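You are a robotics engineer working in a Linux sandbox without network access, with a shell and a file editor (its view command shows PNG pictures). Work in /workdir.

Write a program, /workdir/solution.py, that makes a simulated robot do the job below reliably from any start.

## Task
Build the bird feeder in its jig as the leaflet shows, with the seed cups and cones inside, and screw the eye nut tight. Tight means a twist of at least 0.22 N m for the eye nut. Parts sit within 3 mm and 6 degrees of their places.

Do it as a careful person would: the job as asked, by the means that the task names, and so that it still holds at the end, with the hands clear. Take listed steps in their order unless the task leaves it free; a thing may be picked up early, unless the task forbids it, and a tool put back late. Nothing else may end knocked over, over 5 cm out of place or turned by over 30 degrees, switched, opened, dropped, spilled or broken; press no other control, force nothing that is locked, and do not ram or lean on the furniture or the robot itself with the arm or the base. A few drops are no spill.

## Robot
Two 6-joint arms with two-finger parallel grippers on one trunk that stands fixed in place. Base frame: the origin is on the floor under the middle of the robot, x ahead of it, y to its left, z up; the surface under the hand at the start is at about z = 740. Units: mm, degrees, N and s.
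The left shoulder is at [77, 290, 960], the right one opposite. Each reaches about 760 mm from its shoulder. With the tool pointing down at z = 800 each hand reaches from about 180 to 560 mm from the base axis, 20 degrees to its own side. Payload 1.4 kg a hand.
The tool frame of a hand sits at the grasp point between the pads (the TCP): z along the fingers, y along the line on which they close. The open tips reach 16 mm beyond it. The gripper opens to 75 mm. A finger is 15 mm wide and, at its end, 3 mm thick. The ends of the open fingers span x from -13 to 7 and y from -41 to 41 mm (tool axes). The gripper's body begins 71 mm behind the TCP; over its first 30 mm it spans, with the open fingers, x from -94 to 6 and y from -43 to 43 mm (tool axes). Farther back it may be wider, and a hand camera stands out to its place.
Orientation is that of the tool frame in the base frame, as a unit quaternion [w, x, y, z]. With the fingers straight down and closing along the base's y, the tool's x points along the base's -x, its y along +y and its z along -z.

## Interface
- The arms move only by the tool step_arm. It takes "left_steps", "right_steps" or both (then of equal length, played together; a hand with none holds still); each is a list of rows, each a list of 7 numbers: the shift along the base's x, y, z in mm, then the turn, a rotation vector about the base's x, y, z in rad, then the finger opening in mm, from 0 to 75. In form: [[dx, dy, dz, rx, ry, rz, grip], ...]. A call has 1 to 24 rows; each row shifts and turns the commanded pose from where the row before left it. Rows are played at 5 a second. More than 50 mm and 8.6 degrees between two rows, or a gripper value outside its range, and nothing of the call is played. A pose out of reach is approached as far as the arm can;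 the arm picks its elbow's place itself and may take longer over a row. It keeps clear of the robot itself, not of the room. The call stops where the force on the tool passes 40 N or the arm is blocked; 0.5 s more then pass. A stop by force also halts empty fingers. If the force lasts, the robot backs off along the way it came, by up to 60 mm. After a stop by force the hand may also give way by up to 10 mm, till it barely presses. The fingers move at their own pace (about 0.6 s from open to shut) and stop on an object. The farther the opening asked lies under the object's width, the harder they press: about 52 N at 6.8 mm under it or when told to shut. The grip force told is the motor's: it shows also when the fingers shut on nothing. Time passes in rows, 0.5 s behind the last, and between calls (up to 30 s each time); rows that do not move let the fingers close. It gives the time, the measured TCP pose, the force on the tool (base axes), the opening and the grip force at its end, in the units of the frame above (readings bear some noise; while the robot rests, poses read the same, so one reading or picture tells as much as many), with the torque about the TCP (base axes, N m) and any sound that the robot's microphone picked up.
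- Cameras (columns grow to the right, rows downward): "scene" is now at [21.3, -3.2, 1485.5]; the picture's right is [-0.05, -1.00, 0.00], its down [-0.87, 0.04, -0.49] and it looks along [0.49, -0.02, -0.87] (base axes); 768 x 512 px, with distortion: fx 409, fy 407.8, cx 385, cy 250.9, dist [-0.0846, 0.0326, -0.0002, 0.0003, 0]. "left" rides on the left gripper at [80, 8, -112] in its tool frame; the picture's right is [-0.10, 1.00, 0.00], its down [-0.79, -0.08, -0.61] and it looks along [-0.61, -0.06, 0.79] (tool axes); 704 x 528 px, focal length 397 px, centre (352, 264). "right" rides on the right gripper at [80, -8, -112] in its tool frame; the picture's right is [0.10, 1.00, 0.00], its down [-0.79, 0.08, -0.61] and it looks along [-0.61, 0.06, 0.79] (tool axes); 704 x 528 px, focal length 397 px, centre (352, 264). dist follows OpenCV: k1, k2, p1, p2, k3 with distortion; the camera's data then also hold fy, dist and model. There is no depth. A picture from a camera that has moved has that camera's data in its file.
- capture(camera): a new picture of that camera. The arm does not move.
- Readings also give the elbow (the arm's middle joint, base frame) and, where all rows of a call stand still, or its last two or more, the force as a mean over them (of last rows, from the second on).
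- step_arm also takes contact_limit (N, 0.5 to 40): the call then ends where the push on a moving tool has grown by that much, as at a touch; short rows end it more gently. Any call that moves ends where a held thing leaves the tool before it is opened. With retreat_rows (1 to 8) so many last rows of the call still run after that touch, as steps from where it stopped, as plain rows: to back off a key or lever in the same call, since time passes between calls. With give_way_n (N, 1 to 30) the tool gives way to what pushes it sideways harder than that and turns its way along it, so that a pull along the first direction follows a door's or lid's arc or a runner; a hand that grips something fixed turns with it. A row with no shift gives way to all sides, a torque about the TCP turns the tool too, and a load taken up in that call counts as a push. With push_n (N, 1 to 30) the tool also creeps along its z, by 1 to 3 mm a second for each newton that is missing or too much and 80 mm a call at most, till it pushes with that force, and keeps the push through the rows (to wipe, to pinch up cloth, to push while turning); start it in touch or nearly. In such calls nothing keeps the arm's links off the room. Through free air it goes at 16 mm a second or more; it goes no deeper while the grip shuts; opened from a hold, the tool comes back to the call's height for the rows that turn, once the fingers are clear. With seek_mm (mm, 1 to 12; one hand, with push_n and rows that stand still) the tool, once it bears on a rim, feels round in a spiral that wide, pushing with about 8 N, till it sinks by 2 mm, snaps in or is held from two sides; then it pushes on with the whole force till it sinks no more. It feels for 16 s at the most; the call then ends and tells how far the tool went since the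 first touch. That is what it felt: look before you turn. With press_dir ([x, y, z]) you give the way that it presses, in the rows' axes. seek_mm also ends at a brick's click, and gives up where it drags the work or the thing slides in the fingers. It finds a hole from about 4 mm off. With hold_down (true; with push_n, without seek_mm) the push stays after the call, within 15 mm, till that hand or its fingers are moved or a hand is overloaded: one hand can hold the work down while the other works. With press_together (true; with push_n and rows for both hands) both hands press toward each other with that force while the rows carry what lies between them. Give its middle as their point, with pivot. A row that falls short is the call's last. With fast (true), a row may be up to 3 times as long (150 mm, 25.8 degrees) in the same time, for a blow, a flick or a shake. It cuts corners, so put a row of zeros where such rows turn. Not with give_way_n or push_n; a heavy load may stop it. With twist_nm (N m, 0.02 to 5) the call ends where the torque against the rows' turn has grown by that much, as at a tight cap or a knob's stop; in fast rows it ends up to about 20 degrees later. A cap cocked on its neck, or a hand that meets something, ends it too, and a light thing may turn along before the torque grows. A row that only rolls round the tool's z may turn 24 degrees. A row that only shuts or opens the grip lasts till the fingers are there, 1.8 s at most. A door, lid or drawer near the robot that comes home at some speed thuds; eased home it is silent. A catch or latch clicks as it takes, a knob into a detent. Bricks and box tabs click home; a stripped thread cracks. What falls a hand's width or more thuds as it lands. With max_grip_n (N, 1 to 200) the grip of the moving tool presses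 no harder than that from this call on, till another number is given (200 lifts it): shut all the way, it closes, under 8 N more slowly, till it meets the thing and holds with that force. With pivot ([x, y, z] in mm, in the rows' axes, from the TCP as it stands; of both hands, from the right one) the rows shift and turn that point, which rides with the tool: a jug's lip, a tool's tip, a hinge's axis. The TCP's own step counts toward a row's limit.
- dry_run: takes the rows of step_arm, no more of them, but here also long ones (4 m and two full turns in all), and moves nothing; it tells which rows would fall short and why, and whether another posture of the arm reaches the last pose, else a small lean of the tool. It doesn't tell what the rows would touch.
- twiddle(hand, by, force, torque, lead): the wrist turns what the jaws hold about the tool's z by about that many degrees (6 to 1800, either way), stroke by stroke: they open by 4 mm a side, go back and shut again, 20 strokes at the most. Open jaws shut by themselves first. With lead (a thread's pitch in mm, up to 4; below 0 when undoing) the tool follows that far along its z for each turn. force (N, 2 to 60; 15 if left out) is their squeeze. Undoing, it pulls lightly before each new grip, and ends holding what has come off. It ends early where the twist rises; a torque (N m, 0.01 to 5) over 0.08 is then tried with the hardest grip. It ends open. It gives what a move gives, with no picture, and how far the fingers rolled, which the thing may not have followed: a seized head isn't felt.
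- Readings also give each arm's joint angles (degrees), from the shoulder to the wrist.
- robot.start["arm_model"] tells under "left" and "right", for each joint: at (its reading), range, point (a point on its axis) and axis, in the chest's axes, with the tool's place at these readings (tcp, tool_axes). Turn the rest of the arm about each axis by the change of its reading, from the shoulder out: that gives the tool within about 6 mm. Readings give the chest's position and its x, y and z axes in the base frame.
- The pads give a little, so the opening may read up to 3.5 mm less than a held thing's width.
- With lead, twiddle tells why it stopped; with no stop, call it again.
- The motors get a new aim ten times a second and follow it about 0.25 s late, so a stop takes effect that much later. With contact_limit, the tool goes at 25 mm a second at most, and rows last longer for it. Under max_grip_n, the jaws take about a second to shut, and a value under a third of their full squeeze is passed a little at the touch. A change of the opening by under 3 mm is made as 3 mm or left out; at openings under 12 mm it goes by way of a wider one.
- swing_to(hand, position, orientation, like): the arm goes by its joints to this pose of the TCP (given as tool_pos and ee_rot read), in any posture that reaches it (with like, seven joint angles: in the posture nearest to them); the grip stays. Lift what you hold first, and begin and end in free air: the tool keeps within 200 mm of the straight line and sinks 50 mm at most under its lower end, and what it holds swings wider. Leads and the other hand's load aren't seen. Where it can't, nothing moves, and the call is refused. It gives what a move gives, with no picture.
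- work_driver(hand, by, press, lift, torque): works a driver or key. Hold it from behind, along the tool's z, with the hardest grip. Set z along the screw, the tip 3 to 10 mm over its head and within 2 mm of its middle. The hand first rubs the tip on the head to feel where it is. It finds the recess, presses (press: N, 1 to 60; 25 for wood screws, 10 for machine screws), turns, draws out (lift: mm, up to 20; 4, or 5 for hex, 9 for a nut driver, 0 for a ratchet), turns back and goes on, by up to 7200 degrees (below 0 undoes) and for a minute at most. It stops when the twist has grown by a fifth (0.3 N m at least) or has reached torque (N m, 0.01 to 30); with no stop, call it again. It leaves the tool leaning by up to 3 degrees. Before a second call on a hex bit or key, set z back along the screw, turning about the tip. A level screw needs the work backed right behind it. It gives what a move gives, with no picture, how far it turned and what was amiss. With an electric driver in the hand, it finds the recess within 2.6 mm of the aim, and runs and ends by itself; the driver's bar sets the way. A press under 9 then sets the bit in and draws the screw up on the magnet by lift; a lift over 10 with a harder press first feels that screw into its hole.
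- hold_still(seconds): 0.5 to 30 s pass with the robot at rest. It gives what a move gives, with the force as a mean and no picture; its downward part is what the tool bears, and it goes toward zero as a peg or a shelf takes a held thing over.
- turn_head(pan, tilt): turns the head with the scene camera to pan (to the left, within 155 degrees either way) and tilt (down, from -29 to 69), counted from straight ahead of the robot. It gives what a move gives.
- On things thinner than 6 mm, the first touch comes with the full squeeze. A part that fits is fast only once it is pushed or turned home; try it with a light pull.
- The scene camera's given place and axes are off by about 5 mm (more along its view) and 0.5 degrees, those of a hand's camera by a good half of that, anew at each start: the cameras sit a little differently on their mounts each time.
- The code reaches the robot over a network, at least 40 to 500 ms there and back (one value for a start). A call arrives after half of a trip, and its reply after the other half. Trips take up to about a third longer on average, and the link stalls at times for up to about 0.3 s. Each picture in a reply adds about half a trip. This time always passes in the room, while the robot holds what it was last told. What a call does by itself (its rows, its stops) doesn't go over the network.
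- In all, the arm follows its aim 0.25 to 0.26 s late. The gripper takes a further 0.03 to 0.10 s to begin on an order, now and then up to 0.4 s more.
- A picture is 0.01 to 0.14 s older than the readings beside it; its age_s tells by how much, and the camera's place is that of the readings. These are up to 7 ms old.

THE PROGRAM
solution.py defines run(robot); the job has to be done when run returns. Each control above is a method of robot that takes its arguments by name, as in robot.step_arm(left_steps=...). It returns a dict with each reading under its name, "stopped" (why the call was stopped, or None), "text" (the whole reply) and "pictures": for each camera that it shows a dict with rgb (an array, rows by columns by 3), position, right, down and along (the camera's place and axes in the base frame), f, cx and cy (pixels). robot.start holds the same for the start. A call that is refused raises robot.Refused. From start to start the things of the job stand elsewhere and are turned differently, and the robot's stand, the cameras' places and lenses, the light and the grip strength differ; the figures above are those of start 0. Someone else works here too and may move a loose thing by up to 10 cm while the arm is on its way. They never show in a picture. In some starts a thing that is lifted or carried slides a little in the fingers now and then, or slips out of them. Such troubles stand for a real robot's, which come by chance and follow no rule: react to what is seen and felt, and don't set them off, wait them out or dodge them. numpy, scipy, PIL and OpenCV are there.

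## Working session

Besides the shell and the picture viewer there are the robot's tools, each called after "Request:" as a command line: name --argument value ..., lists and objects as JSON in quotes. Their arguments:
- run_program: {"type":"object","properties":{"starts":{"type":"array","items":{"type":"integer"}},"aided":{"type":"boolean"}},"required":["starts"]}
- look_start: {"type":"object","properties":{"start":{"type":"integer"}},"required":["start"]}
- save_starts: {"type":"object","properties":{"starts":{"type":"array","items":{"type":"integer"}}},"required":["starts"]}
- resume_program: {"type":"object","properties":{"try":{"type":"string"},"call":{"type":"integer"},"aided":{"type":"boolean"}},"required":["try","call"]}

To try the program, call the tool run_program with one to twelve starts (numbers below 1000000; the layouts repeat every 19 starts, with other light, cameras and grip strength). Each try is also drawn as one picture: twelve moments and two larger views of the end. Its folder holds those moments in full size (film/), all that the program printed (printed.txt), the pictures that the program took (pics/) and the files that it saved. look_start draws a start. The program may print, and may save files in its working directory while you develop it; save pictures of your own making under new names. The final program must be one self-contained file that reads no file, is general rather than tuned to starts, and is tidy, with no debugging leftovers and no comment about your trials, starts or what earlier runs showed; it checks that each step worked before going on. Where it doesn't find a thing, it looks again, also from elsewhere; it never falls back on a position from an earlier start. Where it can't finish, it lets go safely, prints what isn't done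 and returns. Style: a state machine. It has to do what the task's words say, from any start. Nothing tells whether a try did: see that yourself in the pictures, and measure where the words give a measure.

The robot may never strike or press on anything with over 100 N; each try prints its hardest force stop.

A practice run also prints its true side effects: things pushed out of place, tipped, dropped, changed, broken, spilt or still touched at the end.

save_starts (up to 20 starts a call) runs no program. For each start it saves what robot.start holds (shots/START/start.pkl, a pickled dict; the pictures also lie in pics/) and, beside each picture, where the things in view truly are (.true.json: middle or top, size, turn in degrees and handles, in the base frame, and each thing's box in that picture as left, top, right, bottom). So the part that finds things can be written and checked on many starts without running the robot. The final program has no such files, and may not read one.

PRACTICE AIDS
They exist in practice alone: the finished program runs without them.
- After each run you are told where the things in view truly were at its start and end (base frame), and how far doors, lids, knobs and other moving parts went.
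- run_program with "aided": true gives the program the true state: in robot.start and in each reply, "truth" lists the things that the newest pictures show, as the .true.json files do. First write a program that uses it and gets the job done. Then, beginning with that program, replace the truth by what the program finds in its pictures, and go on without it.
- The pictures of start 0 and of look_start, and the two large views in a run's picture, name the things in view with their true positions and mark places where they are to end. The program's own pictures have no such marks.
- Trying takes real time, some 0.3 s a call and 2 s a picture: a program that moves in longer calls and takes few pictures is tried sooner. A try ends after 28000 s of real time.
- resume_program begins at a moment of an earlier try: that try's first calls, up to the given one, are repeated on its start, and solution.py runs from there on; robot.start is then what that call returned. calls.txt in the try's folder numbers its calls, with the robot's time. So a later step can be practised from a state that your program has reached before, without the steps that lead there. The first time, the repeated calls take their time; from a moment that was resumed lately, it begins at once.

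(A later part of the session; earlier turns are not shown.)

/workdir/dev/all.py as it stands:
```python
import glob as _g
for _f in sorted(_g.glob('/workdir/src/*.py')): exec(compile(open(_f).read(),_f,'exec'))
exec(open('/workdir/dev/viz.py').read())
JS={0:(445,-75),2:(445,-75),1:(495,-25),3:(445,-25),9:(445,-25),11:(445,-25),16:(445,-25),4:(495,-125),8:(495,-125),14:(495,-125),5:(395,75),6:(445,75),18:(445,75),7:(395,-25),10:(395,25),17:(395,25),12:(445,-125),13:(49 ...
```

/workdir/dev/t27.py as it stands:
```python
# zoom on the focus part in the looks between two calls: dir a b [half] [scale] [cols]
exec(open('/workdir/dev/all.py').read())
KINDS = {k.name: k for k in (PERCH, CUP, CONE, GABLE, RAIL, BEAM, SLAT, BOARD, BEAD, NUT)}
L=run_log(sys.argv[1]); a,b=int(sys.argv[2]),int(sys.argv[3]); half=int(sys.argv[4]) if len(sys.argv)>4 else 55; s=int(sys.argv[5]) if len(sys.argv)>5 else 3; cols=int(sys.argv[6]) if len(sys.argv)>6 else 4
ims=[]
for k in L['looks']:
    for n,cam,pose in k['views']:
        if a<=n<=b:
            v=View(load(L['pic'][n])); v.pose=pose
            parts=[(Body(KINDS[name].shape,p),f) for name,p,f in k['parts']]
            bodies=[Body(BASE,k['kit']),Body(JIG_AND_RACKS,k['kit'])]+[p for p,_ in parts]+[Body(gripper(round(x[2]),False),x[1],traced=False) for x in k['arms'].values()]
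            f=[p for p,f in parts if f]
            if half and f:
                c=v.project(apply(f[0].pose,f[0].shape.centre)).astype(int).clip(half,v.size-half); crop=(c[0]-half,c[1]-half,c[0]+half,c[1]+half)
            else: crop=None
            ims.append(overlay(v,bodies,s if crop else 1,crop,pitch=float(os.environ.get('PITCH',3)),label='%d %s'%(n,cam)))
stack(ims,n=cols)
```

Request:
run_program --starts '[79,88,81,77,86,94]'

```text
start 79: the program ran to its end; ended at 2258 s after 1093 calls; force stops 0; side effects: none; picture: runs/022_start79/film.png
truly, at the start (base frame, mm): feeder gable middle [485.0, -175.0, 811.0], turned 0.0 degrees; feeder gable middle [485.0, -225.0, 811.0], turned 0.0 degrees; side rail middle [485.0, -280.0, 771.0], turned 0.0 degrees; side rail middle [485.0, -330.0, 771.0], turned 0.0 degrees; ridge beam middle [465.0, -425.0, 760.0], turned 162.0 degrees; roof slat middle [485.0, 117.0, 759.0], turned 0.0 degrees; roof slat middle [485.0, 177.0, 759.0], turned 0.0 degrees; roof slat middle [485.0, 237.0, 759.0], turned 0.0 degrees; roof slat middle [485.0, 297.0, 759.0], turned 0.0 degrees; ridge board middle [518.0, 428.0, 753.0], turned 89.0 degrees; perch middle [317.0, 117.0, 761.0], turned -90.0 degrees; perch middle [317.0, 159.0, 761.0], turned -90.0 degrees; perch middle [317.0, 201.0, 761.0], turned -90.0 degrees; perch middle [317.0, 243.0, 761.0], turned -90.0 degrees; seed cup middle [444.0, 458.0, 760.0], turned 61.0 degrees; seeded cone middle [354.0, -159.0, 775.0], turned 61.0 degrees
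truly, at the end (base frame, mm): feeder gable middle [445.0, 53.0, 826.0], turned 0.0 degrees; feeder gable middle [446.0, -103.0, 826.0], turned 0.0 degrees; side rail middle [507.0, -24.0, 795.0], turned 90.0 degrees; side rail middle [383.0, -25.0, 795.0], turned 90.0 degrees; ridge beam middle [445.0, -24.0, 870.0], turned -90.0 degrees; roof slat middle [485.0, 117.0, 759.0], turned 0.0 degrees; roof slat middle [497.0, -24.0, 869.0], turned -90.0 degrees; roof slat middle [467.0, -25.0, 881.0], turned -90.0 degrees; roof slat middle [424.0, -25.0, 881.0], turned -90.0 degrees; ridge board middle [518.0, 429.0, 753.0], turned 89.0 degrees; perch middle [526.0, -69.0, 767.0], turned -89.0 degrees; perch middle [529.0, 21.0, 767.0], turned -89.0 degrees; perch middle [361.0, -70.0, 767.0], turned -90.0 degrees; perch middle [360.0, 20.0, 767.0], turned -90.0 degrees; seed cup middle [413.0, -25.0, 782.0], turned -179.0 degrees; seeded cone middle [445.0, -70.0, 805.0], turned -99.0 degrees
: no way was found to take a roof slat.
      look l#992 d0.3/0.4
      look l#994 d0.8/0.5
      look r#996 d1.6/0.6
      look r#998 d0.8/0.2
   survey [('board', 5.4, 73, 453, -33, 3), ('pacer', 2.9, -145, -434, -32, 0), ('e nut', 2.3, -158, -390, -15, 104)] missing [] 0s
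Trouble: no way was found to take a roof slat.
      look l#1005 d0.4/0.4
      look l#1007 d0.6/0.5
      look r#1009 d1.3/0.5
      look r#1011 d0.9/0.3
   survey [('board', 5.4, 73, 453, -33, 3), ('pacer', 2.9, -145, -434, -32, 0), ('e nut', 2.3, -158, -390, -15, 104)] missing [] 0s
Trouble: no way was found to take a roof slat.
      look l#1018 d0.4/0.4
      look l#1020 d1.1/0.5
      look r#1022 d1.2/0.6
      look r#1024 d0.9/0.3
   survey [('board', 5.4, 73, 453, -33, 3), ('pacer', 2.9, -145, -434, -32, 0), ('e nut', 2.3, -158, -390, -15, 104)] missing [] 0s
Trouble: no way was found to take a roof slat.
      look l#1031 d0.5/0.4
      look l#1033 d0.9/0.3
      look r#1035 d1.5/0.5
      look r#1037 d0.8/0.2
   survey [('board', 5.4, 73, 453, -33, 3), ('pacer', 2.9, -145, -434, -32, 0), ('e nut', 2.3, -158, -390, -15, 104)] missing [] 0s
Trouble: no way was found to take a roof slat.
      look l#1044 d0.3/0.5
      look l#1046 d1.1/0.5
      look r#1048 d1.7/0.5
      look r#1050 d0.7/0.4
   survey [('board', 5.4, 73, 453, -33, 3), ('pacer', 2.9, -145, -434, -32, 0), ('e nut', 2.3, -158, -390, -15, 104)] missing [] 0s
Trouble: no way was found to take a roof slat.
      look l#1057 d0.2/0.4
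      look l#1059 d0.8/0.4
      look r#1061 d1.4/0.5
      look r#1063 d0.9/0.2
   survey [('board', 5.4, 73, 453, -33, 3), ('pacer', 2.9, -145, -434, -32, 0), ('e nut', 2.3, -158, -390, -15, 104)] missing [] 0s
Trouble: no way was found to take a roof slat.
      look l#1070 d0.3/0.4
      look l#1072 d1.0/0.3
      look r#1074 d1.2/0.5
      look r#1076 d0.9/0.3
   survey [('board', 5.4, 73, 453, -33, 3), ('pacer', 2.9, -145, -434, -32, 0), ('e nut', 2.3, -158, -390, -15, 104)] missing [] 0s
Trouble: no way was found to take a roof slat.
      look l#1083 d0.5/0.3
      look l#1085 d1.0/0.5
      look r#1087 d1.3/0.4
      look r#1089 d0.8/0.3
   survey [('board', 5.4, 73, 453, -33, 3), ('pacer', 2.9, -145, -434, -32, 0), ('e nut', 2.3, -158, -390, -15, 104)] missing [] 0s
Trouble: no way was found to take a roof slat.
Not done: put in a roof slat; put in a ridge board; put in a spacer; put in a eye nut; tighten the eye nut.
wall 2939 {'step_arm': 2242, 'capture': 326} cpu 373 MB 500

start 88: the program ran to its end; ended at 371 s after 213 calls; force stops 0; side effects: none; picture: runs/022_start88/film.png
truly, at the start (base frame, mm): feeder gable middle [485.0, -275.0, 811.0], turned 0.0 degrees; feeder gable middle [485.0, -325.0, 811.0], turned 0.0 degrees; side rail middle [485.0, -380.0, 771.0], turned 0.0 degrees; side rail middle [485.0, -430.0, 771.0], turned 0.0 degrees; ridge beam middle [485.0, -483.0, 770.0], turned 0.0 degrees; roof slat middle [485.0, 17.0, 759.0], turned 0.0 degrees; roof slat middle [485.0, 77.0, 759.0], turned 0.0 degrees; roof slat middle [485.0, 137.0, 759.0], turned 0.0 degrees; roof slat middle [485.0, 197.0, 759.0], turned 0.0 degrees; ridge board middle [405.0, 333.0, 753.0], turned -118.0 degrees; perch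 middle [318.0, 17.0, 761.0], turned -90.0 degrees; perch middle [318.0, 59.0, 761.0], turned -90.0 degrees; perch middle [318.0, 101.0, 761.0], turned -90.0 degrees; perch middle [318.0, 143.0, 761.0], turned -90.0 degrees; seed cup middle [304.0, 346.0, 760.0], turned -27.0 degrees; seeded cone middle [232.0, -83.0, 767.0], turned -71.0 degrees
truly, at the end (base frame, mm): feeder gable middle [485.0, -275.0, 811.0], turned 0.0 degrees; feeder gable middle [485.0, -325.0, 811.0], turned 0.0 degrees; side rail middle [485.0, -380.0, 771.0], turned 0.0 degrees; side rail middle [485.0, -430.0, 771.0], turned 0.0 degrees; ridge beam middle [485.0, -483.0, 770.0], turned 0.0 degrees; roof slat middle [485.0, 17.0, 759.0], turned 0.0 degrees; roof slat middle [485.0, 77.0, 759.0], turned 0.0 degrees; roof slat middle [485.0, 137.0, 759.0], turned 0.0 degrees; roof slat middle [485.0, 197.0, 759.0], turned 0.0 degrees; ridge board middle [405.0, 333.0, 753.0], turned -118.0 degrees; perch middle [528.0, -170.0, 767.0], turned -91.0 degrees; perch middle [526.0, -80.0, 767.0], turned -89.0 degrees; perch middle [362.0, -170.0, 767.0], turned -90.0 degrees; perch middle [317.0, 143.0, 761.0], turned -90.0 degrees; seed cup middle [304.0, 346.0, 760.0], turned -27.0 degrees; seeded cone middle [232.0, -83.0, 767.0], turned -71.0 degrees
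, ('e nut', 3.4, -12, -434, -23, 96), ('pacer', 3.2, -93, -401, -24, 1), ('cone', 2.7, -206, -208, -38, 2), ('d cup', 2.4, -141, 473, -39, 2), ('cone', 1.5, -216, 41, -38, 4)] missing [] 0s
   == take perch [-128  268  -17] for 3 call 174 cost 4.5 right g [26.1 -0.  13.8] z [ 0.2  0.  -1. ] [ 0.2  0.  -1. ] stop 0 sl 54  0s
Trouble: no way was found for the arm.
      look l#180 d0.6/0.3
      look l#182 d1.0/0.4
      look r#184 d0.5/0.5
      look r#186 d0.7/0.2
   survey [('board', 5.4, -39, 458, -33, 4), ('d cup', 5.2, 82, 473, -38, 3), (' beam', 3.9, 40, -358, -8, 1), ('e nut', 3.4, -12, -434, -23, 96), ('pacer', 3.2, -93, -401, -24, 1), ('cone', 2.7, -206, -208, -38, 2), ('d cup', 2.4, -141, 473, -39, 2), ('cone', 1.5, -216, 41, -38, 4)] missing [] 0s
   == take perch [-128  268  -17] for 3 call 186 cost 7.0 right g [ 23.7   0.  -14. ] z [ 0. -0. -1.] [ 0. -0. -1.] stop 0 sl 43  1s
Trouble: no way was found for the arm.
      look l#192 d0.9/0.3
      look l#194 d1.0/0.4
      look r#196 d1.3/0.4
      look r#198 d1.1/0.2
   survey [('board', 5.4, -39, 458, -33, 4), ('d cup', 5.2, 82, 473, -38, 3), (' beam', 3.9, 40, -358, -8, 1), ('e nut', 3.4, -12, -434, -23, 96), ('pacer', 3.2, -93, -401, -24, 1), ('cone', 2.7, -206, -208, -38, 2), ('d cup', 2.4, -141, 473, -39, 2), ('cone', 1.5, -216, 41, -38, 4)] missing [] 0s
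   == take perch [-128  268  -17] for 3 call 198 cost 3.9 right g [26.1 -0.  13.8] z [ 0.2  0.  -1. ] [ 0.2  0.  -1. ] stop 0 sl 54  0s
Trouble: no way was found for the arm.
      look l#204 d0.9/0.4
      look l#206 d1.3/0.4
      look r#208 d0.6/0.5
      look r#210 d0.6/0.1
   survey [('board', 5.4, -39, 458, -33, 4), ('d cup', 5.2, 82, 473, -38, 3), (' beam', 3.9, 40, -358, -8, 1), ('e nut', 3.4, -12, -434, -23, 96), ('pacer', 3.2, -93, -401, -24, 1), ('cone', 2.7, -206, -208, -38, 2), ('d cup', 2.4, -141, 473, -39, 2), ('cone', 1.5, -216, 41, -38, 4)] missing [] 0s
   == take perch [-128  268  -17] for 3 call 210 cost 7.4 right g [ 14.1   0.  -13.8] z [ 0.2  0.  -1. ] [ 0.2  0.  -1. ] stop 0 sl 53  1s
Trouble: no way was found for the arm.
Not done: put in a perch; put in a seed cup; put in a seed cup; put in a cone; put in a cone; put in a gable; put in a gable; put in a side rail; put in a side rail; put in a ridge beam; put in a roof slat; put in a roof slat; put in a roof slat; put in a roof slat; put in a ridge board; put in a spacer; put in a eye nut; tighten the eye nut.
wall 337 {'step_arm': 222, 'capture': 74} cpu 37 MB 500

start 81: the program ran to its end; ended at 208 s after 96 calls; force stops 0; side effects: bf floor was pushed out of place; bf perch0 is still touched; picture: runs/022_start81/film.png
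truly, at the start (base frame, mm): feeder gable middle [435.0, -75.0, 811.0], turned 0.0 degrees; feeder gable middle [435.0, -125.0, 811.0], turned 0.0 degrees; side rail middle [435.0, -180.0, 771.0], turned 0.0 degrees; side rail middle [435.0, -230.0, 771.0], turned 0.0 degrees; ridge beam middle [435.0, -283.0, 770.0], turned 0.0 degrees; roof slat middle [435.0, 217.0, 759.0], turned 0.0 degrees; roof slat middle [435.0, 277.0, 759.0], turned 0.0 degrees; roof slat middle [435.0, 337.0, 759.0], turned 0.0 degrees; roof slat middle [435.0, 397.0, 759.0], turned 0.0 degrees; ridge board middle [515.0, 514.0, 748.0], turned 177.0 degrees; perch middle [267.0, 217.0, 761.0], turned -90.0 degrees; perch middle [267.0, 259.0, 761.0], turned -90.0 degrees; perch middle [267.0, 301.0, 761.0], turned -90.0 degrees; perch middle [267.0, 343.0, 761.0], turned -90.0 degrees; seed cup middle [321.0, 560.0, 760.0], turned -58.0 degrees; seeded cone middle [238.0, 126.0, 775.0], turned 168.0 degrees
truly, at the end (base frame, mm): feeder gable middle [435.0, -75.0, 811.0], turned 0.0 degrees; feeder gable middle [435.0, -125.0, 811.0], turned 0.0 degrees; side rail middle [435.0, -180.0, 771.0], turned 0.0 degrees; side rail middle [435.0, -230.0, 771.0], turned 0.0 degrees; ridge beam middle [435.0, -283.0, 770.0], turned 0.0 degrees; roof slat middle [435.0, 217.0, 759.0], turned 0.0 degrees; roof slat middle [435.0, 277.0, 759.0], turned 0.0 degrees; roof slat middle [435.0, 337.0, 759.0], turned 0.0 degrees; roof slat middle [435.0, 397.0, 759.0], turned 0.0 degrees; ridge board middle [515.0, 514.0, 748.0], turned 177.0 degrees; perch middle [263.0, 438.0, 1003.0], turned -90.0 degrees; perch middle [267.0, 259.0, 761.0], turned -90.0 degrees; perch middle [267.0, 301.0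, 761.0], turned -90.0 degrees; perch middle [267.0, 343.0, 761.0], turned -90.0 degrees; seed cup middle [321.0, 560.0, 760.0], turned -58.0 degrees; seeded cone middle [238.0, 126.0, 775.0], turned 168.0 degrees
 [ 4.6 -1.8  0.5]
   down  [  0.6  -1.1 -20.1] tilt [ 0.1 -0.7  0.3] F [ 4.9 -1.6  3.5]
      look l#45 d2.5/0.3 r#46 d0.8/0.2 | [-0.6  1.7 -0.6 -0.4 -1.7  0.5] s0.81
   seen  [ -0.9   0.4 -19.3] tilt [ 0.6 -2.4  0.7] F [ 4.9 -1.6  3.5]
   push 0 [ 0.9 -0.6 -9.9] tilt [ 0.1 -0.4 -0.1] F [ 2.8 -2.4  2.4]
   push 0 [  0.5   0.2 -10.1] tilt [ 0.1 -0.4  0. ] F [ 3.5 -2.8  2.9]
   push 3 [ 1.5 -0.6 -1. ] tilt [-0.1  1.6  0.4] F [ 4.7 -0.7  0.7]
      look l#55 d1.7/0.3 r#56 d0.5/0.2 | [-2.2 -0.5 -4.6 -0.8  3.4 -0.5] s0.80
   push 0 [ 1.3 -1.7 -1. ] tilt [-0.1 -0.5  0.2] F [ 2.7 -1.2  0.6]
      look l#61 d1.8/0.3 r#62 d0.6/0.2 | [ 1.4  2.3 -3.8  0.9  3.1  0.2] s0.92
   END   [ 0.8  0.  -3.2] tilt [ 0.1  2.7 -0.7] F [ 0.3  0.2 -0.5]
Trouble: the perch is not quite in its seat.
      look l#70 d0.9/0.6
      look l#72 d0.6/0.2
      look r#74 d0.9/0.3
      look r#76 d0.9/0.5
   survey [('perch', 0.0, 84, -45, -11, 3), ('board', 5.6, 120, 439, -38, 1), (' beam', 4.3, 40, -358, -7, 0), ('pacer', 4.0, -136, -270, -24, 1), ('cone', 3.4, -170, -67, -31, 1), ('cone', 3.4, -157, 51, -29, 1), ('d cup', 3.3, -149, 370, -30, 2), ('e nut', 2.8, -28, -428, -24, 106), ('d cup', 2.3, -74, 485, -37, 2)] missing [] 0s
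   == take perch [ 84 -45 -11] for 0 call 76 cost 2.4 left g [6.6 0.  8.4] z [ 0.5  0.  -0.9] [ 0.5 -0.  -0.9] stop 0 sl 63  1s
      look l#79 d2.8/0.3 | [ 0.3  0.1 -0.5 -0.1 -0.4  0.4] s0.93
      look l#81 d0.7/0.2 | [ 0.2  0.1  0.3 -0.4  0.7 -0.3] s0.93
   shut [ 5.5  3.8  1.  -0.5  0.7  0. ] 8.7 10 [-0.7  0.9  2.4]
      look l#86 d3.6/0.4 | [14.5  1.9 17.7 -0.8  1.3  0.1] s0.46
Trouble: the perch can't be put anywhere as it is held.
Trouble: the perch can't be put anywhere as it is held.
Trouble: the perch can't be put anywhere as it is held.
Trouble: the perch can't be put anywhere as it is held.
Trouble: the perch can't be put anywhere as it is held.
Trouble: the perch can't be put anywhere as it is held.
Trouble: the perch can't be put anywhere as it is held.
Trouble: the perch can't be put anywhere as it is held.
Not done: put in a perch; put in a perch; put in a perch; put in a perch; put in a seed cup; put in a seed cup; put in a cone; put in a cone; put in a gable; put in a gable; put in a side rail; put in a side rail; put in a ridge beam; put in a roof slat; put in a roof slat; put in a roof slat; put in a roof slat; put in a ridge board; put in a spacer; put in a eye nut; tighten the eye nut.
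wall 273 {'step_arm': 165, 'capture': 38} cpu 52 MB 499

start 77: the program ran to its end; ended at 552 s after 260 calls; force stops 0; side effects: none; picture: runs/022_start77/film.png
truly, at the start (base frame, mm): feeder gable middle [535.0, -175.0, 811.0], turned 0.0 degrees; feeder gable middle [535.0, -225.0, 811.0], turned 0.0 degrees; side rail middle [535.0, -280.0, 771.0], turned 0.0 degrees; side rail middle [535.0, -330.0, 771.0], turned 0.0 degrees; ridge beam middle [535.0, -383.0, 770.0], turned 0.0 degrees; roof slat middle [535.0, 117.0, 759.0], turned 0.0 degrees; roof slat middle [535.0, 177.0, 759.0], turned 0.0 degrees; roof slat middle [535.0, 237.0, 759.0], turned 0.0 degrees; roof slat middle [535.0, 297.0, 759.0], turned 0.0 degrees; ridge board middle [476.0, 427.0, 752.0], turned -146.0 degrees; perch middle [367.0, 117.0, 761.0], turned -90.0 degrees; perch middle [367.0, 159.0, 761.0], turned -90.0 degrees; perch middle [367.0, 201.0, 761.0], turned -90.0 degrees; perch middle [367.0, 243.0, 761.0], turned -90.0 degrees; seed cup middle [372.0, -22.0, 768.0], turned -47.0 degrees; seeded cone middle [341.0, 52.0, 775.0], turned 55.0 degrees
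truly, at the end (base frame, mm): feeder gable middle [535.0, -175.0, 811.0], turned 0.0 degrees; feeder gable middle [535.0, -225.0, 811.0], turned 0.0 degrees; side rail middle [535.0, -280.0, 771.0], turned 0.0 degrees; side rail middle [535.0, -330.0, 771.0], turned 0.0 degrees; ridge beam middle [535.0, -383.0, 770.0], turned 0.0 degrees; roof slat middle [535.0, 117.0, 759.0], turned 0.0 degrees; roof slat middle [535.0, 177.0, 759.0], turned 0.0 degrees; roof slat middle [535.0, 237.0, 759.0], turned 0.0 degrees; roof slat middle [535.0, 297.0, 759.0], turned 0.0 degrees; ridge board middle [476.0, 427.0, 752.0], turned -146.0 degrees; perch middle [576.0, -70.0, 767.0], turned -90.0 degrees; perch middle [592.0, 20.0, 761.0], turned -90.0 degrees; perch middle [367.0, 201.0, 761.0], turned -90.0 degrees; perch middle [367.0, 243.0, 761.0], turned -90.0 degrees; seed cup middle [372.0, -22.0, 768.0], turned -47.0 degrees; seeded cone middle [341.0, 52.0, 775.0], turned 55.0 degrees
('cone', 3.2, -155, 77, -30, 2), ('e nut', 2.9, 27, -447, -25, 98), ('perch', 7.9, 95, 45, -16, 14)] missing [] 0s
Trouble: no way was found to take a perch.
      look l#211 d1.4/0.4
      look l#213 d1.5/0.2
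      look r#215 d0.9/0.3
      look r#217 d0.1/0.2
   survey [('board', 5.7, -19, 452, -34, 2), ('d cup', 5.6, -123, 3, -29, 1), ('pacer', 5.5, -46, -392, -25, 1), (' beam', 4.1, 41, -358, -8, 1), ('cone', 4.0, -67, -187, -30, 2), ('d cup', 3.3, -145, 398, -31, 3), ('cone', 3.2, -155, 77, -30, 2), ('e nut', 2.9, 27, -447, -25, 98), ('perch', 7.9, 95, 45, -16, 14)] missing [] 0s
Trouble: no way was found to take a perch.
      look l#224 d1.1/0.4
      look l#226 d1.3/0.2
      look r#228 d1.1/0.2
      look r#230 d0.4/0.1
   survey [('board', 5.7, -19, 452, -34, 2), ('d cup', 5.6, -123, 3, -29, 1), ('pacer', 5.5, -46, -392, -25, 1), (' beam', 4.1, 41, -358, -8, 1), ('cone', 4.0, -67, -187, -30, 2), ('d cup', 3.3, -145, 398, -31, 3), ('cone', 3.2, -155, 77, -30, 2), ('e nut', 2.9, 27, -447, -25, 98), ('perch', 7.9, 95, 45, -16, 14)] missing [] 0s
Trouble: no way was found to take a perch.
      look l#237 d1.0/0.4
      look l#239 d1.4/0.1
      look r#241 d0.9/0.3
      look r#243 d0.4/0.1
   survey [('board', 5.7, -19, 452, -34, 2), ('d cup', 5.6, -123, 3, -29, 1), ('pacer', 5.5, -46, -392, -25, 1), (' beam', 4.1, 41, -358, -8, 1), ('cone', 4.0, -67, -187, -30, 2), ('d cup', 3.3, -145, 398, -31, 3), ('cone', 3.2, -155, 77, -30, 2), ('e nut', 2.9, 27, -447, -25, 98), ('perch', 7.9, 95, 45, -16, 14)] missing [] 0s
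Trouble: no way was found to take a perch.
      look l#250 d1.2/0.2
      look l#252 d1.4/0.2
      look r#254 d0.7/0.3
      look r#256 d0.4/0.2
   survey [('board', 5.7, -19, 452, -34, 2), ('d cup', 5.6, -123, 3, -29, 1), ('pacer', 5.5, -46, -392, -25, 1), (' beam', 4.1, 41, -358, -8, 1), ('cone', 4.0, -67, -187, -30, 2), ('d cup', 3.3, -145, 398, -31, 3), ('cone', 3.2, -155, 77, -30, 2), ('e nut', 2.9, 27, -447, -25, 98), ('perch', 7.9, 95, 45, -16, 14)] missing [] 0s
Trouble: no way was found to take a perch.
Not done: put in a perch; put in a perch; put in a perch; put in a seed cup; put in a seed cup; put in a cone; put in a cone; put in a gable; put in a gable; put in a side rail; put in a side rail; put in a ridge beam; put in a roof slat; put in a roof slat; put in a roof slat; put in a roof slat; put in a ridge board; put in a spacer; put in a eye nut; tighten the eye nut.
wall 532 {'step_arm': 339, 'capture': 102} cpu 81 MB 488

start 86: the program ran to its end; ended at 951 s after 371 calls; force stops 0; side effects: bf perch3 is still touched; picture: runs/022_start86/film.png
truly, at the start (base frame, mm): feeder gable middle [435.0, -125.0, 811.0], turned 0.0 degrees; feeder gable middle [435.0, -175.0, 811.0], turned 0.0 degrees; side rail middle [435.0, -230.0, 771.0], turned 0.0 degrees; side rail middle [435.0, -280.0, 771.0], turned 0.0 degrees; ridge beam middle [435.0, -333.0, 770.0], turned 0.0 degrees; roof slat middle [435.0, 167.0, 759.0], turned 0.0 degrees; roof slat middle [435.0, 227.0, 759.0], turned 0.0 degrees; roof slat middle [435.0, 287.0, 759.0], turned 0.0 degrees; roof slat middle [435.0, 347.0, 759.0], turned 0.0 degrees; ridge board middle [435.0, 407.0, 764.0], turned 0.0 degrees; perch middle [267.0, 167.0, 761.0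], turned -90.0 degrees; perch middle [267.0, 209.0, 761.0], turned -90.0 degrees; perch middle [267.0, 251.0, 761.0], turned -90.0 degrees; perch middle [267.0, 293.0, 761.0], turned -90.0 degrees; seed cup middle [366.0, 522.0, 760.0], turned -141.0 degrees; seeded cone middle [262.0, -195.0, 775.0], turned 139.0 degrees
truly, at the end (base frame, mm): feeder gable middle [435.0, -125.0, 811.0], turned 0.0 degrees; feeder gable middle [435.0, -175.0, 811.0], turned 0.0 degrees; side rail middle [435.0, -230.0, 771.0], turned 0.0 degrees; side rail middle [435.0, -280.0, 771.0], turned 0.0 degrees; ridge beam middle [435.0, -333.0, 770.0], turned 0.0 degrees; roof slat middle [435.0, 167.0, 759.0], turned 0.0 degrees; roof slat middle [435.0, 227.0, 759.0], turned 0.0 degrees; roof slat middle [435.0, 287.0, 759.0], turned 0.0 degrees; roof slat middle [435.0, 347.0, 759.0], turned 0.0 degrees; ridge board middle [435.0, 407.0, 764.0], turned 0.0 degrees; perch middle [477.0, -20.0, 767.0], turned 90.0 degrees; perch middle [480.0, 70.0, 767.0], turned -90.0 degrees; perch middle [314.0, -20.0, 767.0], turned -89.0 degrees; perch middle [294.0, -446.0, 996.0], turned -90.0 degrees; seed cup middle [366.0, 522.0, 760.0], turned -141.0 degrees; seeded cone middle [262.0, -195.0, 775.0], turned 139.0 degrees
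24, 4), (' beam', 4.0, 40, -358, -8, 1), ('cone', 3.2, -133, -218, -29, 3), ('d cup', 3.2, -151, 469, -25, 93), ('e nut', 2.2, -155, -470, -24, 103), ('perch', 3.4, -120, -139, -24, 6)] missing [] 1s
   == take perch [-120 -139  -24] for 3 call 320 cost 9.7 right g [23.7 -0.  14. ] z [-0.1  0.1 -1. ] [-0. -0. -1.] stop 0 sl 34  0s
      look r#323 d1.7/0.4 | [ 1.2  0.3  2.3 -2.9  7.9  1. ] s0.84
   == take perch [-119 -139  -22] for 3 call 324 cost 12.5 left g [ 2.8  0.  -9.8] z [-0.3 -0.1 -0.9] [ 0.2  0.  -1. ] stop 13 sl 50  3s
      look l#329 d2.4/1.5 | [  7.4   2.6   6.2   6.4 -15.2  -3. ] s0.73
   == take perch [-112 -136  -15] for 3 call 330 cost 14.5 right g [22.8  0.  -9.9] z [-0.1  0.1 -1. ] [-0.2 -0.  -1. ] stop 13 sl 27  4s
      look r#335 d0.4/0.3 | [-8.1 -4.   0.5  1.  -1.3  0.7] s0.76
      look r#337 d1.2/0.4 | [ -0.1   1.3  -9.1 -10.3   9.    1.5] s0.73
   shut [ 1.3 -1.9  2.1  0.2  0.4  0.3] 9.1 10 [-0.4  0.3 -0.2]
      look r#342 d1.6/0.3 | [ 1.9 -0.5 -2.   1.1 -0.1  0.1] s0.78
   -- set_down perch [-118 -136   37] for 3 call 342 cost 10.4 right g [21.3 -0.4 12.9] z [-0.2 -0.1 -1. ] [-0.2  0.1 -1. ] stop 0 sl 22  0s
      look r#344 d1.5/0.7 | [ 9.2 -2.   3.5  2.3 -0.6 -1.5] s0.78
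      look r#347 d1.3/0.5 | [ 2.2 -0.1  0.6 -0.2 -0.7 -0.2] s0.76
      look r#353 d0.6/0.3 | [-7.5  3.4 -0.9  0.9  4.9  0.9] s0.86
   == take perch [-170 -369  -22] for 3 call 354 cost 14.4 right g [  9.3   0.  -13.7] z [-0.2  0.1 -1. ] [ 0.2  0.  -1. ] stop 13 sl 0  2s
      look r#357 d0.9/0.3 | [ 0.2 -0.1  0.5  2.   2.   0. ] s0.85
      look r#359 d0.6/0.5 | [-0.2 -0.   0.8  0.4 -0.4  0. ] s0.80
   shut [-4.2 -1.5  1.3  0.1  0.   0.1] 8.7 10 [ 0.2 -0.8 -0.1]
      look r#364 d1.2/0.3 | [ 11.2  -4.1  11.2  -6.  -16.9  -1.9] s0.79
Trouble: the perch can't be put anywhere as it is held.
Trouble: the perch can't be put anywhere as it is held.
Trouble: the perch can't be put anywhere as it is held.
Trouble: the perch can't be put anywhere as it is held.
Trouble: the perch can't be put anywhere as it is held.
Trouble: the perch can't be put anywhere as it is held.
Not done: put in a perch; put in a seed cup; put in a seed cup; put in a cone; put in a cone; put in a gable; put in a gable; put in a side rail; put in a side rail; put in a ridge beam; put in a roof slat; put in a roof slat; put in a roof slat; put in a roof slat; put in a ridge board; put in a spacer; put in a eye nut; tighten the eye nut.
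wall 947 {'step_arm': 705, 'capture': 116} cpu 115 MB 501

start 94: the program ran to its end; ended at 175 s after 72 calls; force stops 0; side effects: bf perch0 is still touched; picture: runs/022_start94/film.png
truly, at the start (base frame, mm): feeder gable middle [485.0, -75.0, 811.0], turned 0.0 degrees; feeder gable middle [485.0, -125.0, 811.0], turned 0.0 degrees; side rail middle [485.0, -180.0, 771.0], turned 0.0 degrees; side rail middle [485.0, -230.0, 771.0], turned 0.0 degrees; ridge beam middle [485.0, -283.0, 770.0], turned 0.0 degrees; roof slat middle [485.0, 217.0, 759.0], turned 0.0 degrees; roof slat middle [485.0, 277.0, 759.0], turned 0.0 degrees; roof slat middle [485.0, 337.0, 759.0], turned 0.0 degrees; roof slat middle [485.0, 397.0, 759.0], turned 0.0 degrees; ridge board middle [478.0, 527.0, 751.0], turned -25.0 degrees; perch middle [318.0, 217.0, 761.0], turned -90.0 degrees; perch middle [318.0, 259.0, 761.0], turned -90.0 degrees; perch middle [318.0, 301.0, 761.0], turned -90.0 degrees; perch middle [318.0, 343.0, 761.0], turned -90.0 degrees; seed cup middle [277.0, 554.0, 760.0], turned 15.0 degrees; seeded cone middle [297.0, 9.0, 775.0], turned 146.0 degrees
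truly, at the end (base frame, mm): feeder gable middle [485.0, -75.0, 811.0], turned 0.0 degrees; feeder gable middle [485.0, -125.0, 811.0], turned 0.0 degrees; side rail middle [485.0, -180.0, 771.0], turned 0.0 degrees; side rail middle [485.0, -230.0, 771.0], turned 0.0 degrees; ridge beam middle [485.0, -283.0, 770.0], turned 0.0 degrees; roof slat middle [485.0, 217.0, 759.0], turned 0.0 degrees; roof slat middle [485.0, 277.0, 759.0], turned 0.0 degrees; roof slat middle [485.0, 337.0, 759.0], turned 0.0 degrees; roof slat middle [485.0, 397.0, 759.0], turned 0.0 degrees; ridge board middle [478.0, 527.0, 751.0], turned -25.0 degrees; perch middle [280.0, 438.0, 997.0], turned -90.0 degrees; perch middle [318.0, 259.0, 761.0], turned -90.0 degrees; perch middle [318.0, 301.0, 761.0], turned -90.0 degrees; perch middle [318.0, 343.0, 761.0], turned -90.0 degrees; seed cup middle [277.0, 554.0, 760.0], turned 15.0 degrees; seeded cone middle [297.0, 9.0, 775.0], turned 146.0 degrees
1)] missing [] 10s
   == take perch [-128  142  -17] for 0 call 24 cost 13.9 left g [ 1.8 -0.  15. ] z [ 0.1  0.  -1. ] [-0.  -0.1 -1. ] stop 0 sl 28 RELAY 11s
      look l#27 d2.3/0.5 | [-1.  -0.   0.1 -0.1  0.7 -0.1] s0.80
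      look l#29 d0.9/0.3 | [-0.3  0.   0.3 -0.1  0.3  0.1] s0.82
   shut [ 0.1 -1.1 -1.4  0.  -0.1 -0.2] 9.0 10 [ 0.2 -0.3 -0.8]
      look l#34 d0.8/0.2 | [ 1.4 -1.1 -0.6 -0.3  2.4 -0.9] s0.81
   -- set_down perch [-127  142   15] for 0 call 34 cost 13.3 left g [-4.2  0.1 13.8] z [ 0.1 -0.  -1. ] [ 0.  -0.1 -1. ] stop 0 sl 34 RELAY 5s
      look l#38 d3.3/1.2 | [-1.9  2.7 -5.4  0.8  0.4 -0.1] s0.76
      look l#40 d1.3/0.1 | [-1.2  0.  -0.6  0.1  0.  -0. ] s0.76
      look l#46 d2.1/0.5 | [-0.3  1.   0.1  3.3  0.5  0.8] s0.88
   == take perch [-174 -209  -24] for 0 call 47 cost 5.2 left g [  2.1  -0.  -13.8] z [-0.  -0.4 -0.9] [ 0.4  0.  -0.9] stop 0 sl 39  3s
      look l#50 d2.0/0.6 | [-0.2  0.2 -0.6 -0.8  0.7  0. ] s0.89
      look l#52 d1.5/0.3 | [-0.1 -0.3  0.  -0.1  0.5 -0.1] s0.85
   shut [-1.7 -0.7  0.2 -0.2 -0.2 -0.1] 8.6 10 [-0.1  0.8 -0.3]
      look l#57 d2.4/0.4 | [-3.1  1.2 -1.6 -0.1  0.2 -0.9] s0.76
   -- fit perch [-175 -208    6] for 0 call 57 cost 1.0 left g [ 0.6  0.4 13.6] z [-0.  -0.4 -0.9] [ 0.4  0.  -0.9] stop 0 sl 39  0s
      look l#60 d3.8/0.4 | [ 0.6 -3.8  3.4 -0.5 -5.2  0.1] s0.61
   -- fit perch [111 -48  29] for 0 call 60 cost 3.7 left g [ 0.9  0.4 12.1] z [ 0.4 -0.  -0.9] [ 0.3  0.  -0.9] stop 0 sl 28  0s
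      look l#62 d1.4/0.1 | [-2.1 -0.8  4.2 -0.3 -4.2  0.1] s0.62
Trouble: the perch can't be put anywhere as it is held.
Trouble: the perch can't be put anywhere as it is held.
Trouble: the perch can't be put anywhere as it is held.
Trouble: the perch can't be put anywhere as it is held.
Trouble: the perch can't be put anywhere as it is held.
Trouble: the perch can't be put anywhere as it is held.
Trouble: the perch can't be put anywhere as it is held.
Trouble: the perch can't be put anywhere as it is held.
Trouble: the perch can't be put anywhere as it is held.
Not done: put in a perch; put in a perch; put in a perch; put in a perch; put in a seed cup; put in a seed cup; put in a cone; put in a cone; put in a gable; put in a gable; put in a side rail; put in a side rail; put in a ridge beam; put in a roof slat; put in a roof slat; put in a roof slat; put in a roof slat; put in a ridge board; put in a spacer; put in a eye nut; tighten the eye nut.
wall 232 {'step_arm': 119, 'capture': 25} cpu 68 MB 497
```

```bash
cd /workdir; head -50 runs/022_start81/printed.txt | cut -c1-200; python3 dev/t27.py runs/022_start81 27 90 75 2 4
```

```text
      look l#18 d10.5/2.0
      look l#20 d1.6/0.3
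      look r#22 d11.9/1.9
      look r#24 d1.6/0.3
   survey [('board', 5.6, 120, 439, -38, 1), (' beam', 4.3, 40, -358, -7, 0), ('pacer', 4.0, -136, -270, -24, 1), ('cone', 3.4, -170, -67, -31, 1), ('cone', 3.4, -157, 51, -29, 1), ('d cup', 3.3, -149
   == take perch [-128  142  -17] for 0 call 24 cost 11.6 left g [  8.8   0.  -15. ] z [ 0.1 -0.  -1. ] [ 0.1 -0.  -1. ] stop 8 sl 22  5s
      look l#27 d0.8/0.5 | [-1.1 -0.   0.3 -0.8  0.6 -0.1] s0.81
      look l#29 d0.3/0.2 | [-0.5  0.   0.5 -0.8  0.4  0.1] s0.79
   shut [ 0.4  0.8 -0.2 -0.   0.1 -0.1] 9.0 10 [ 2.1 -0.1  0.1]
      look l#34 d0.6/0.1 | [ 1.6  0.3 -0.8 -0.5  1.7 -0.4] s0.85
   -- fit perch [-126  141   15] for 0 call 34 cost 5.1 left g [-10.7   0.   15. ] z [ 0.1 -0.  -1. ] [ 0.1  0.  -1. ] stop 8 sl 26  0s
      look l#36 d3.7/0.3 r#37 d0.7/0.1 | [-1.8 -2.4 -1.8 -0.1 -0.3 -0.7] s0.63
      look l#39 d0.4/0.1 r#40 d0.7/0.2 | [ 0.1  0.4 -0.2  0.3  0.2  1. ] s0.78
   hover [  1.6  -1.3 -26.3] tilt [-0.1 -0.3  0.2] F [-2.8  1.6  0.4]
   hover [ -1.4   0.  -23.7] tilt [-0.1  0.2 -0. ] F [-1.3  1.3  0.3]
   hover [ -2.5   0.9 -21.7] tilt [ 0.   0.5 -0.4] F [ 4.6 -1.8  0.5]
   down  [  0.6  -1.1 -20.1] tilt [ 0.1 -0.7  0.3] F [ 4.9 -1.6  3.5]
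      look l#45 d2.5/0.3 r#46 d0.8/0.2 | [-0.6  1.7 -0.6 -0.4 -1.7  0.5] s0.81
   seen  [ -0.9   0.4 -19.3] tilt [ 0.6 -2.4  0.7] F [ 4.9 -1.6  3.5]
   push 0 [ 0.9 -0.6 -9.9] tilt [ 0.1 -0.4 -0.1] F [ 2.8 -2.4  2.4]
   push 0 [  0.5   0.2 -10.1] tilt [ 0.1 -0.4  0. ] F [ 3.5 -2.8  2.9]
   push 3 [ 1.5 -0.6 -1. ] tilt [-0.1  1.6  0.4] F [ 4.7 -0.7  0.7]
      look l#55 d1.7/0.3 r#56 d0.5/0.2 | [-2.2 -0.5 -4.6 -0.8  3.4 -0.5] s0.80
   push 0 [ 1.3 -1.7 -1. ] tilt [-0.1 -0.5  0.2] F [ 2.7 -1.2  0.6]
      look l#61 d1.8/0.3 r#62 d0.6/0.2 | [ 1.4  2.3 -3.8  0.9  3.1  0.2] s0.92
   END   [ 0.8  0.  -3.2] tilt [ 0.1  2.7 -0.7] F [ 0.3  0.2 -0.5]
Trouble: the perch is not quite in its seat.
      look l#70 d0.9/0.6
      look l#72 d0.6/0.2
      look r#74 d0.9/0.3
      look r#76 d0.9/0.5
   survey [('perch', 0.0, 84, -45, -11, 3), ('board', 5.6, 120, 439, -38, 1), (' beam', 4.3, 40, -358, -7, 0), ('pacer', 4.0, -136, -270, -24, 1), ('cone', 3.4, -170, -67, -31, 1), ('cone', 3.4, -157,
   == take perch [ 84 -45 -11] for 0 call 76 cost 2.4 left g [6.6 0.  8.4] z [ 0.5  0.  -0.9] [ 0.5 -0.  -0.9] stop 0 sl 63  1s
      look l#79 d2.8/0.3 | [ 0.3  0.1 -0.5 -0.1 -0.4  0.4] s0.93
      look l#81 d0.7/0.2 | [ 0.2  0.1  0.3 -0.4  0.7 -0.3] s0.93
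   shut [ 5.5  3.8  1.  -0.5  0.7  0. ] 8.7 10 [-0.7  0.9  2.4]
      look l#86 d3.6/0.4 | [14.5  1.9 17.7 -0.8  1.3  0.1] s0.46
Trouble: the perch can't be put anywhere as it is held.
Trouble: the perch can't be put anywhere as it is held.
Trouble: the perch can't be put anywhere as it is held.
Trouble: the perch can't be put anywhere as it is held.
Trouble: the perch can't be put anywhere as it is held.
Trouble: the perch can't be put anywhere as it is held.
Trouble: the perch can't be put anywhere as it is held.
Trouble: the perch can't be put anywhere as it is held.
Not done: put in a perch; put in a perch; put in a perch; put in a perch; put in a seed cup; put in a seed cup; put in a cone; put in a cone; put in a gable; put in a gable; put in a side rail; put in
wall 273 {'step_arm': 165, 'capture': 38} cpu 52 MB 499
```

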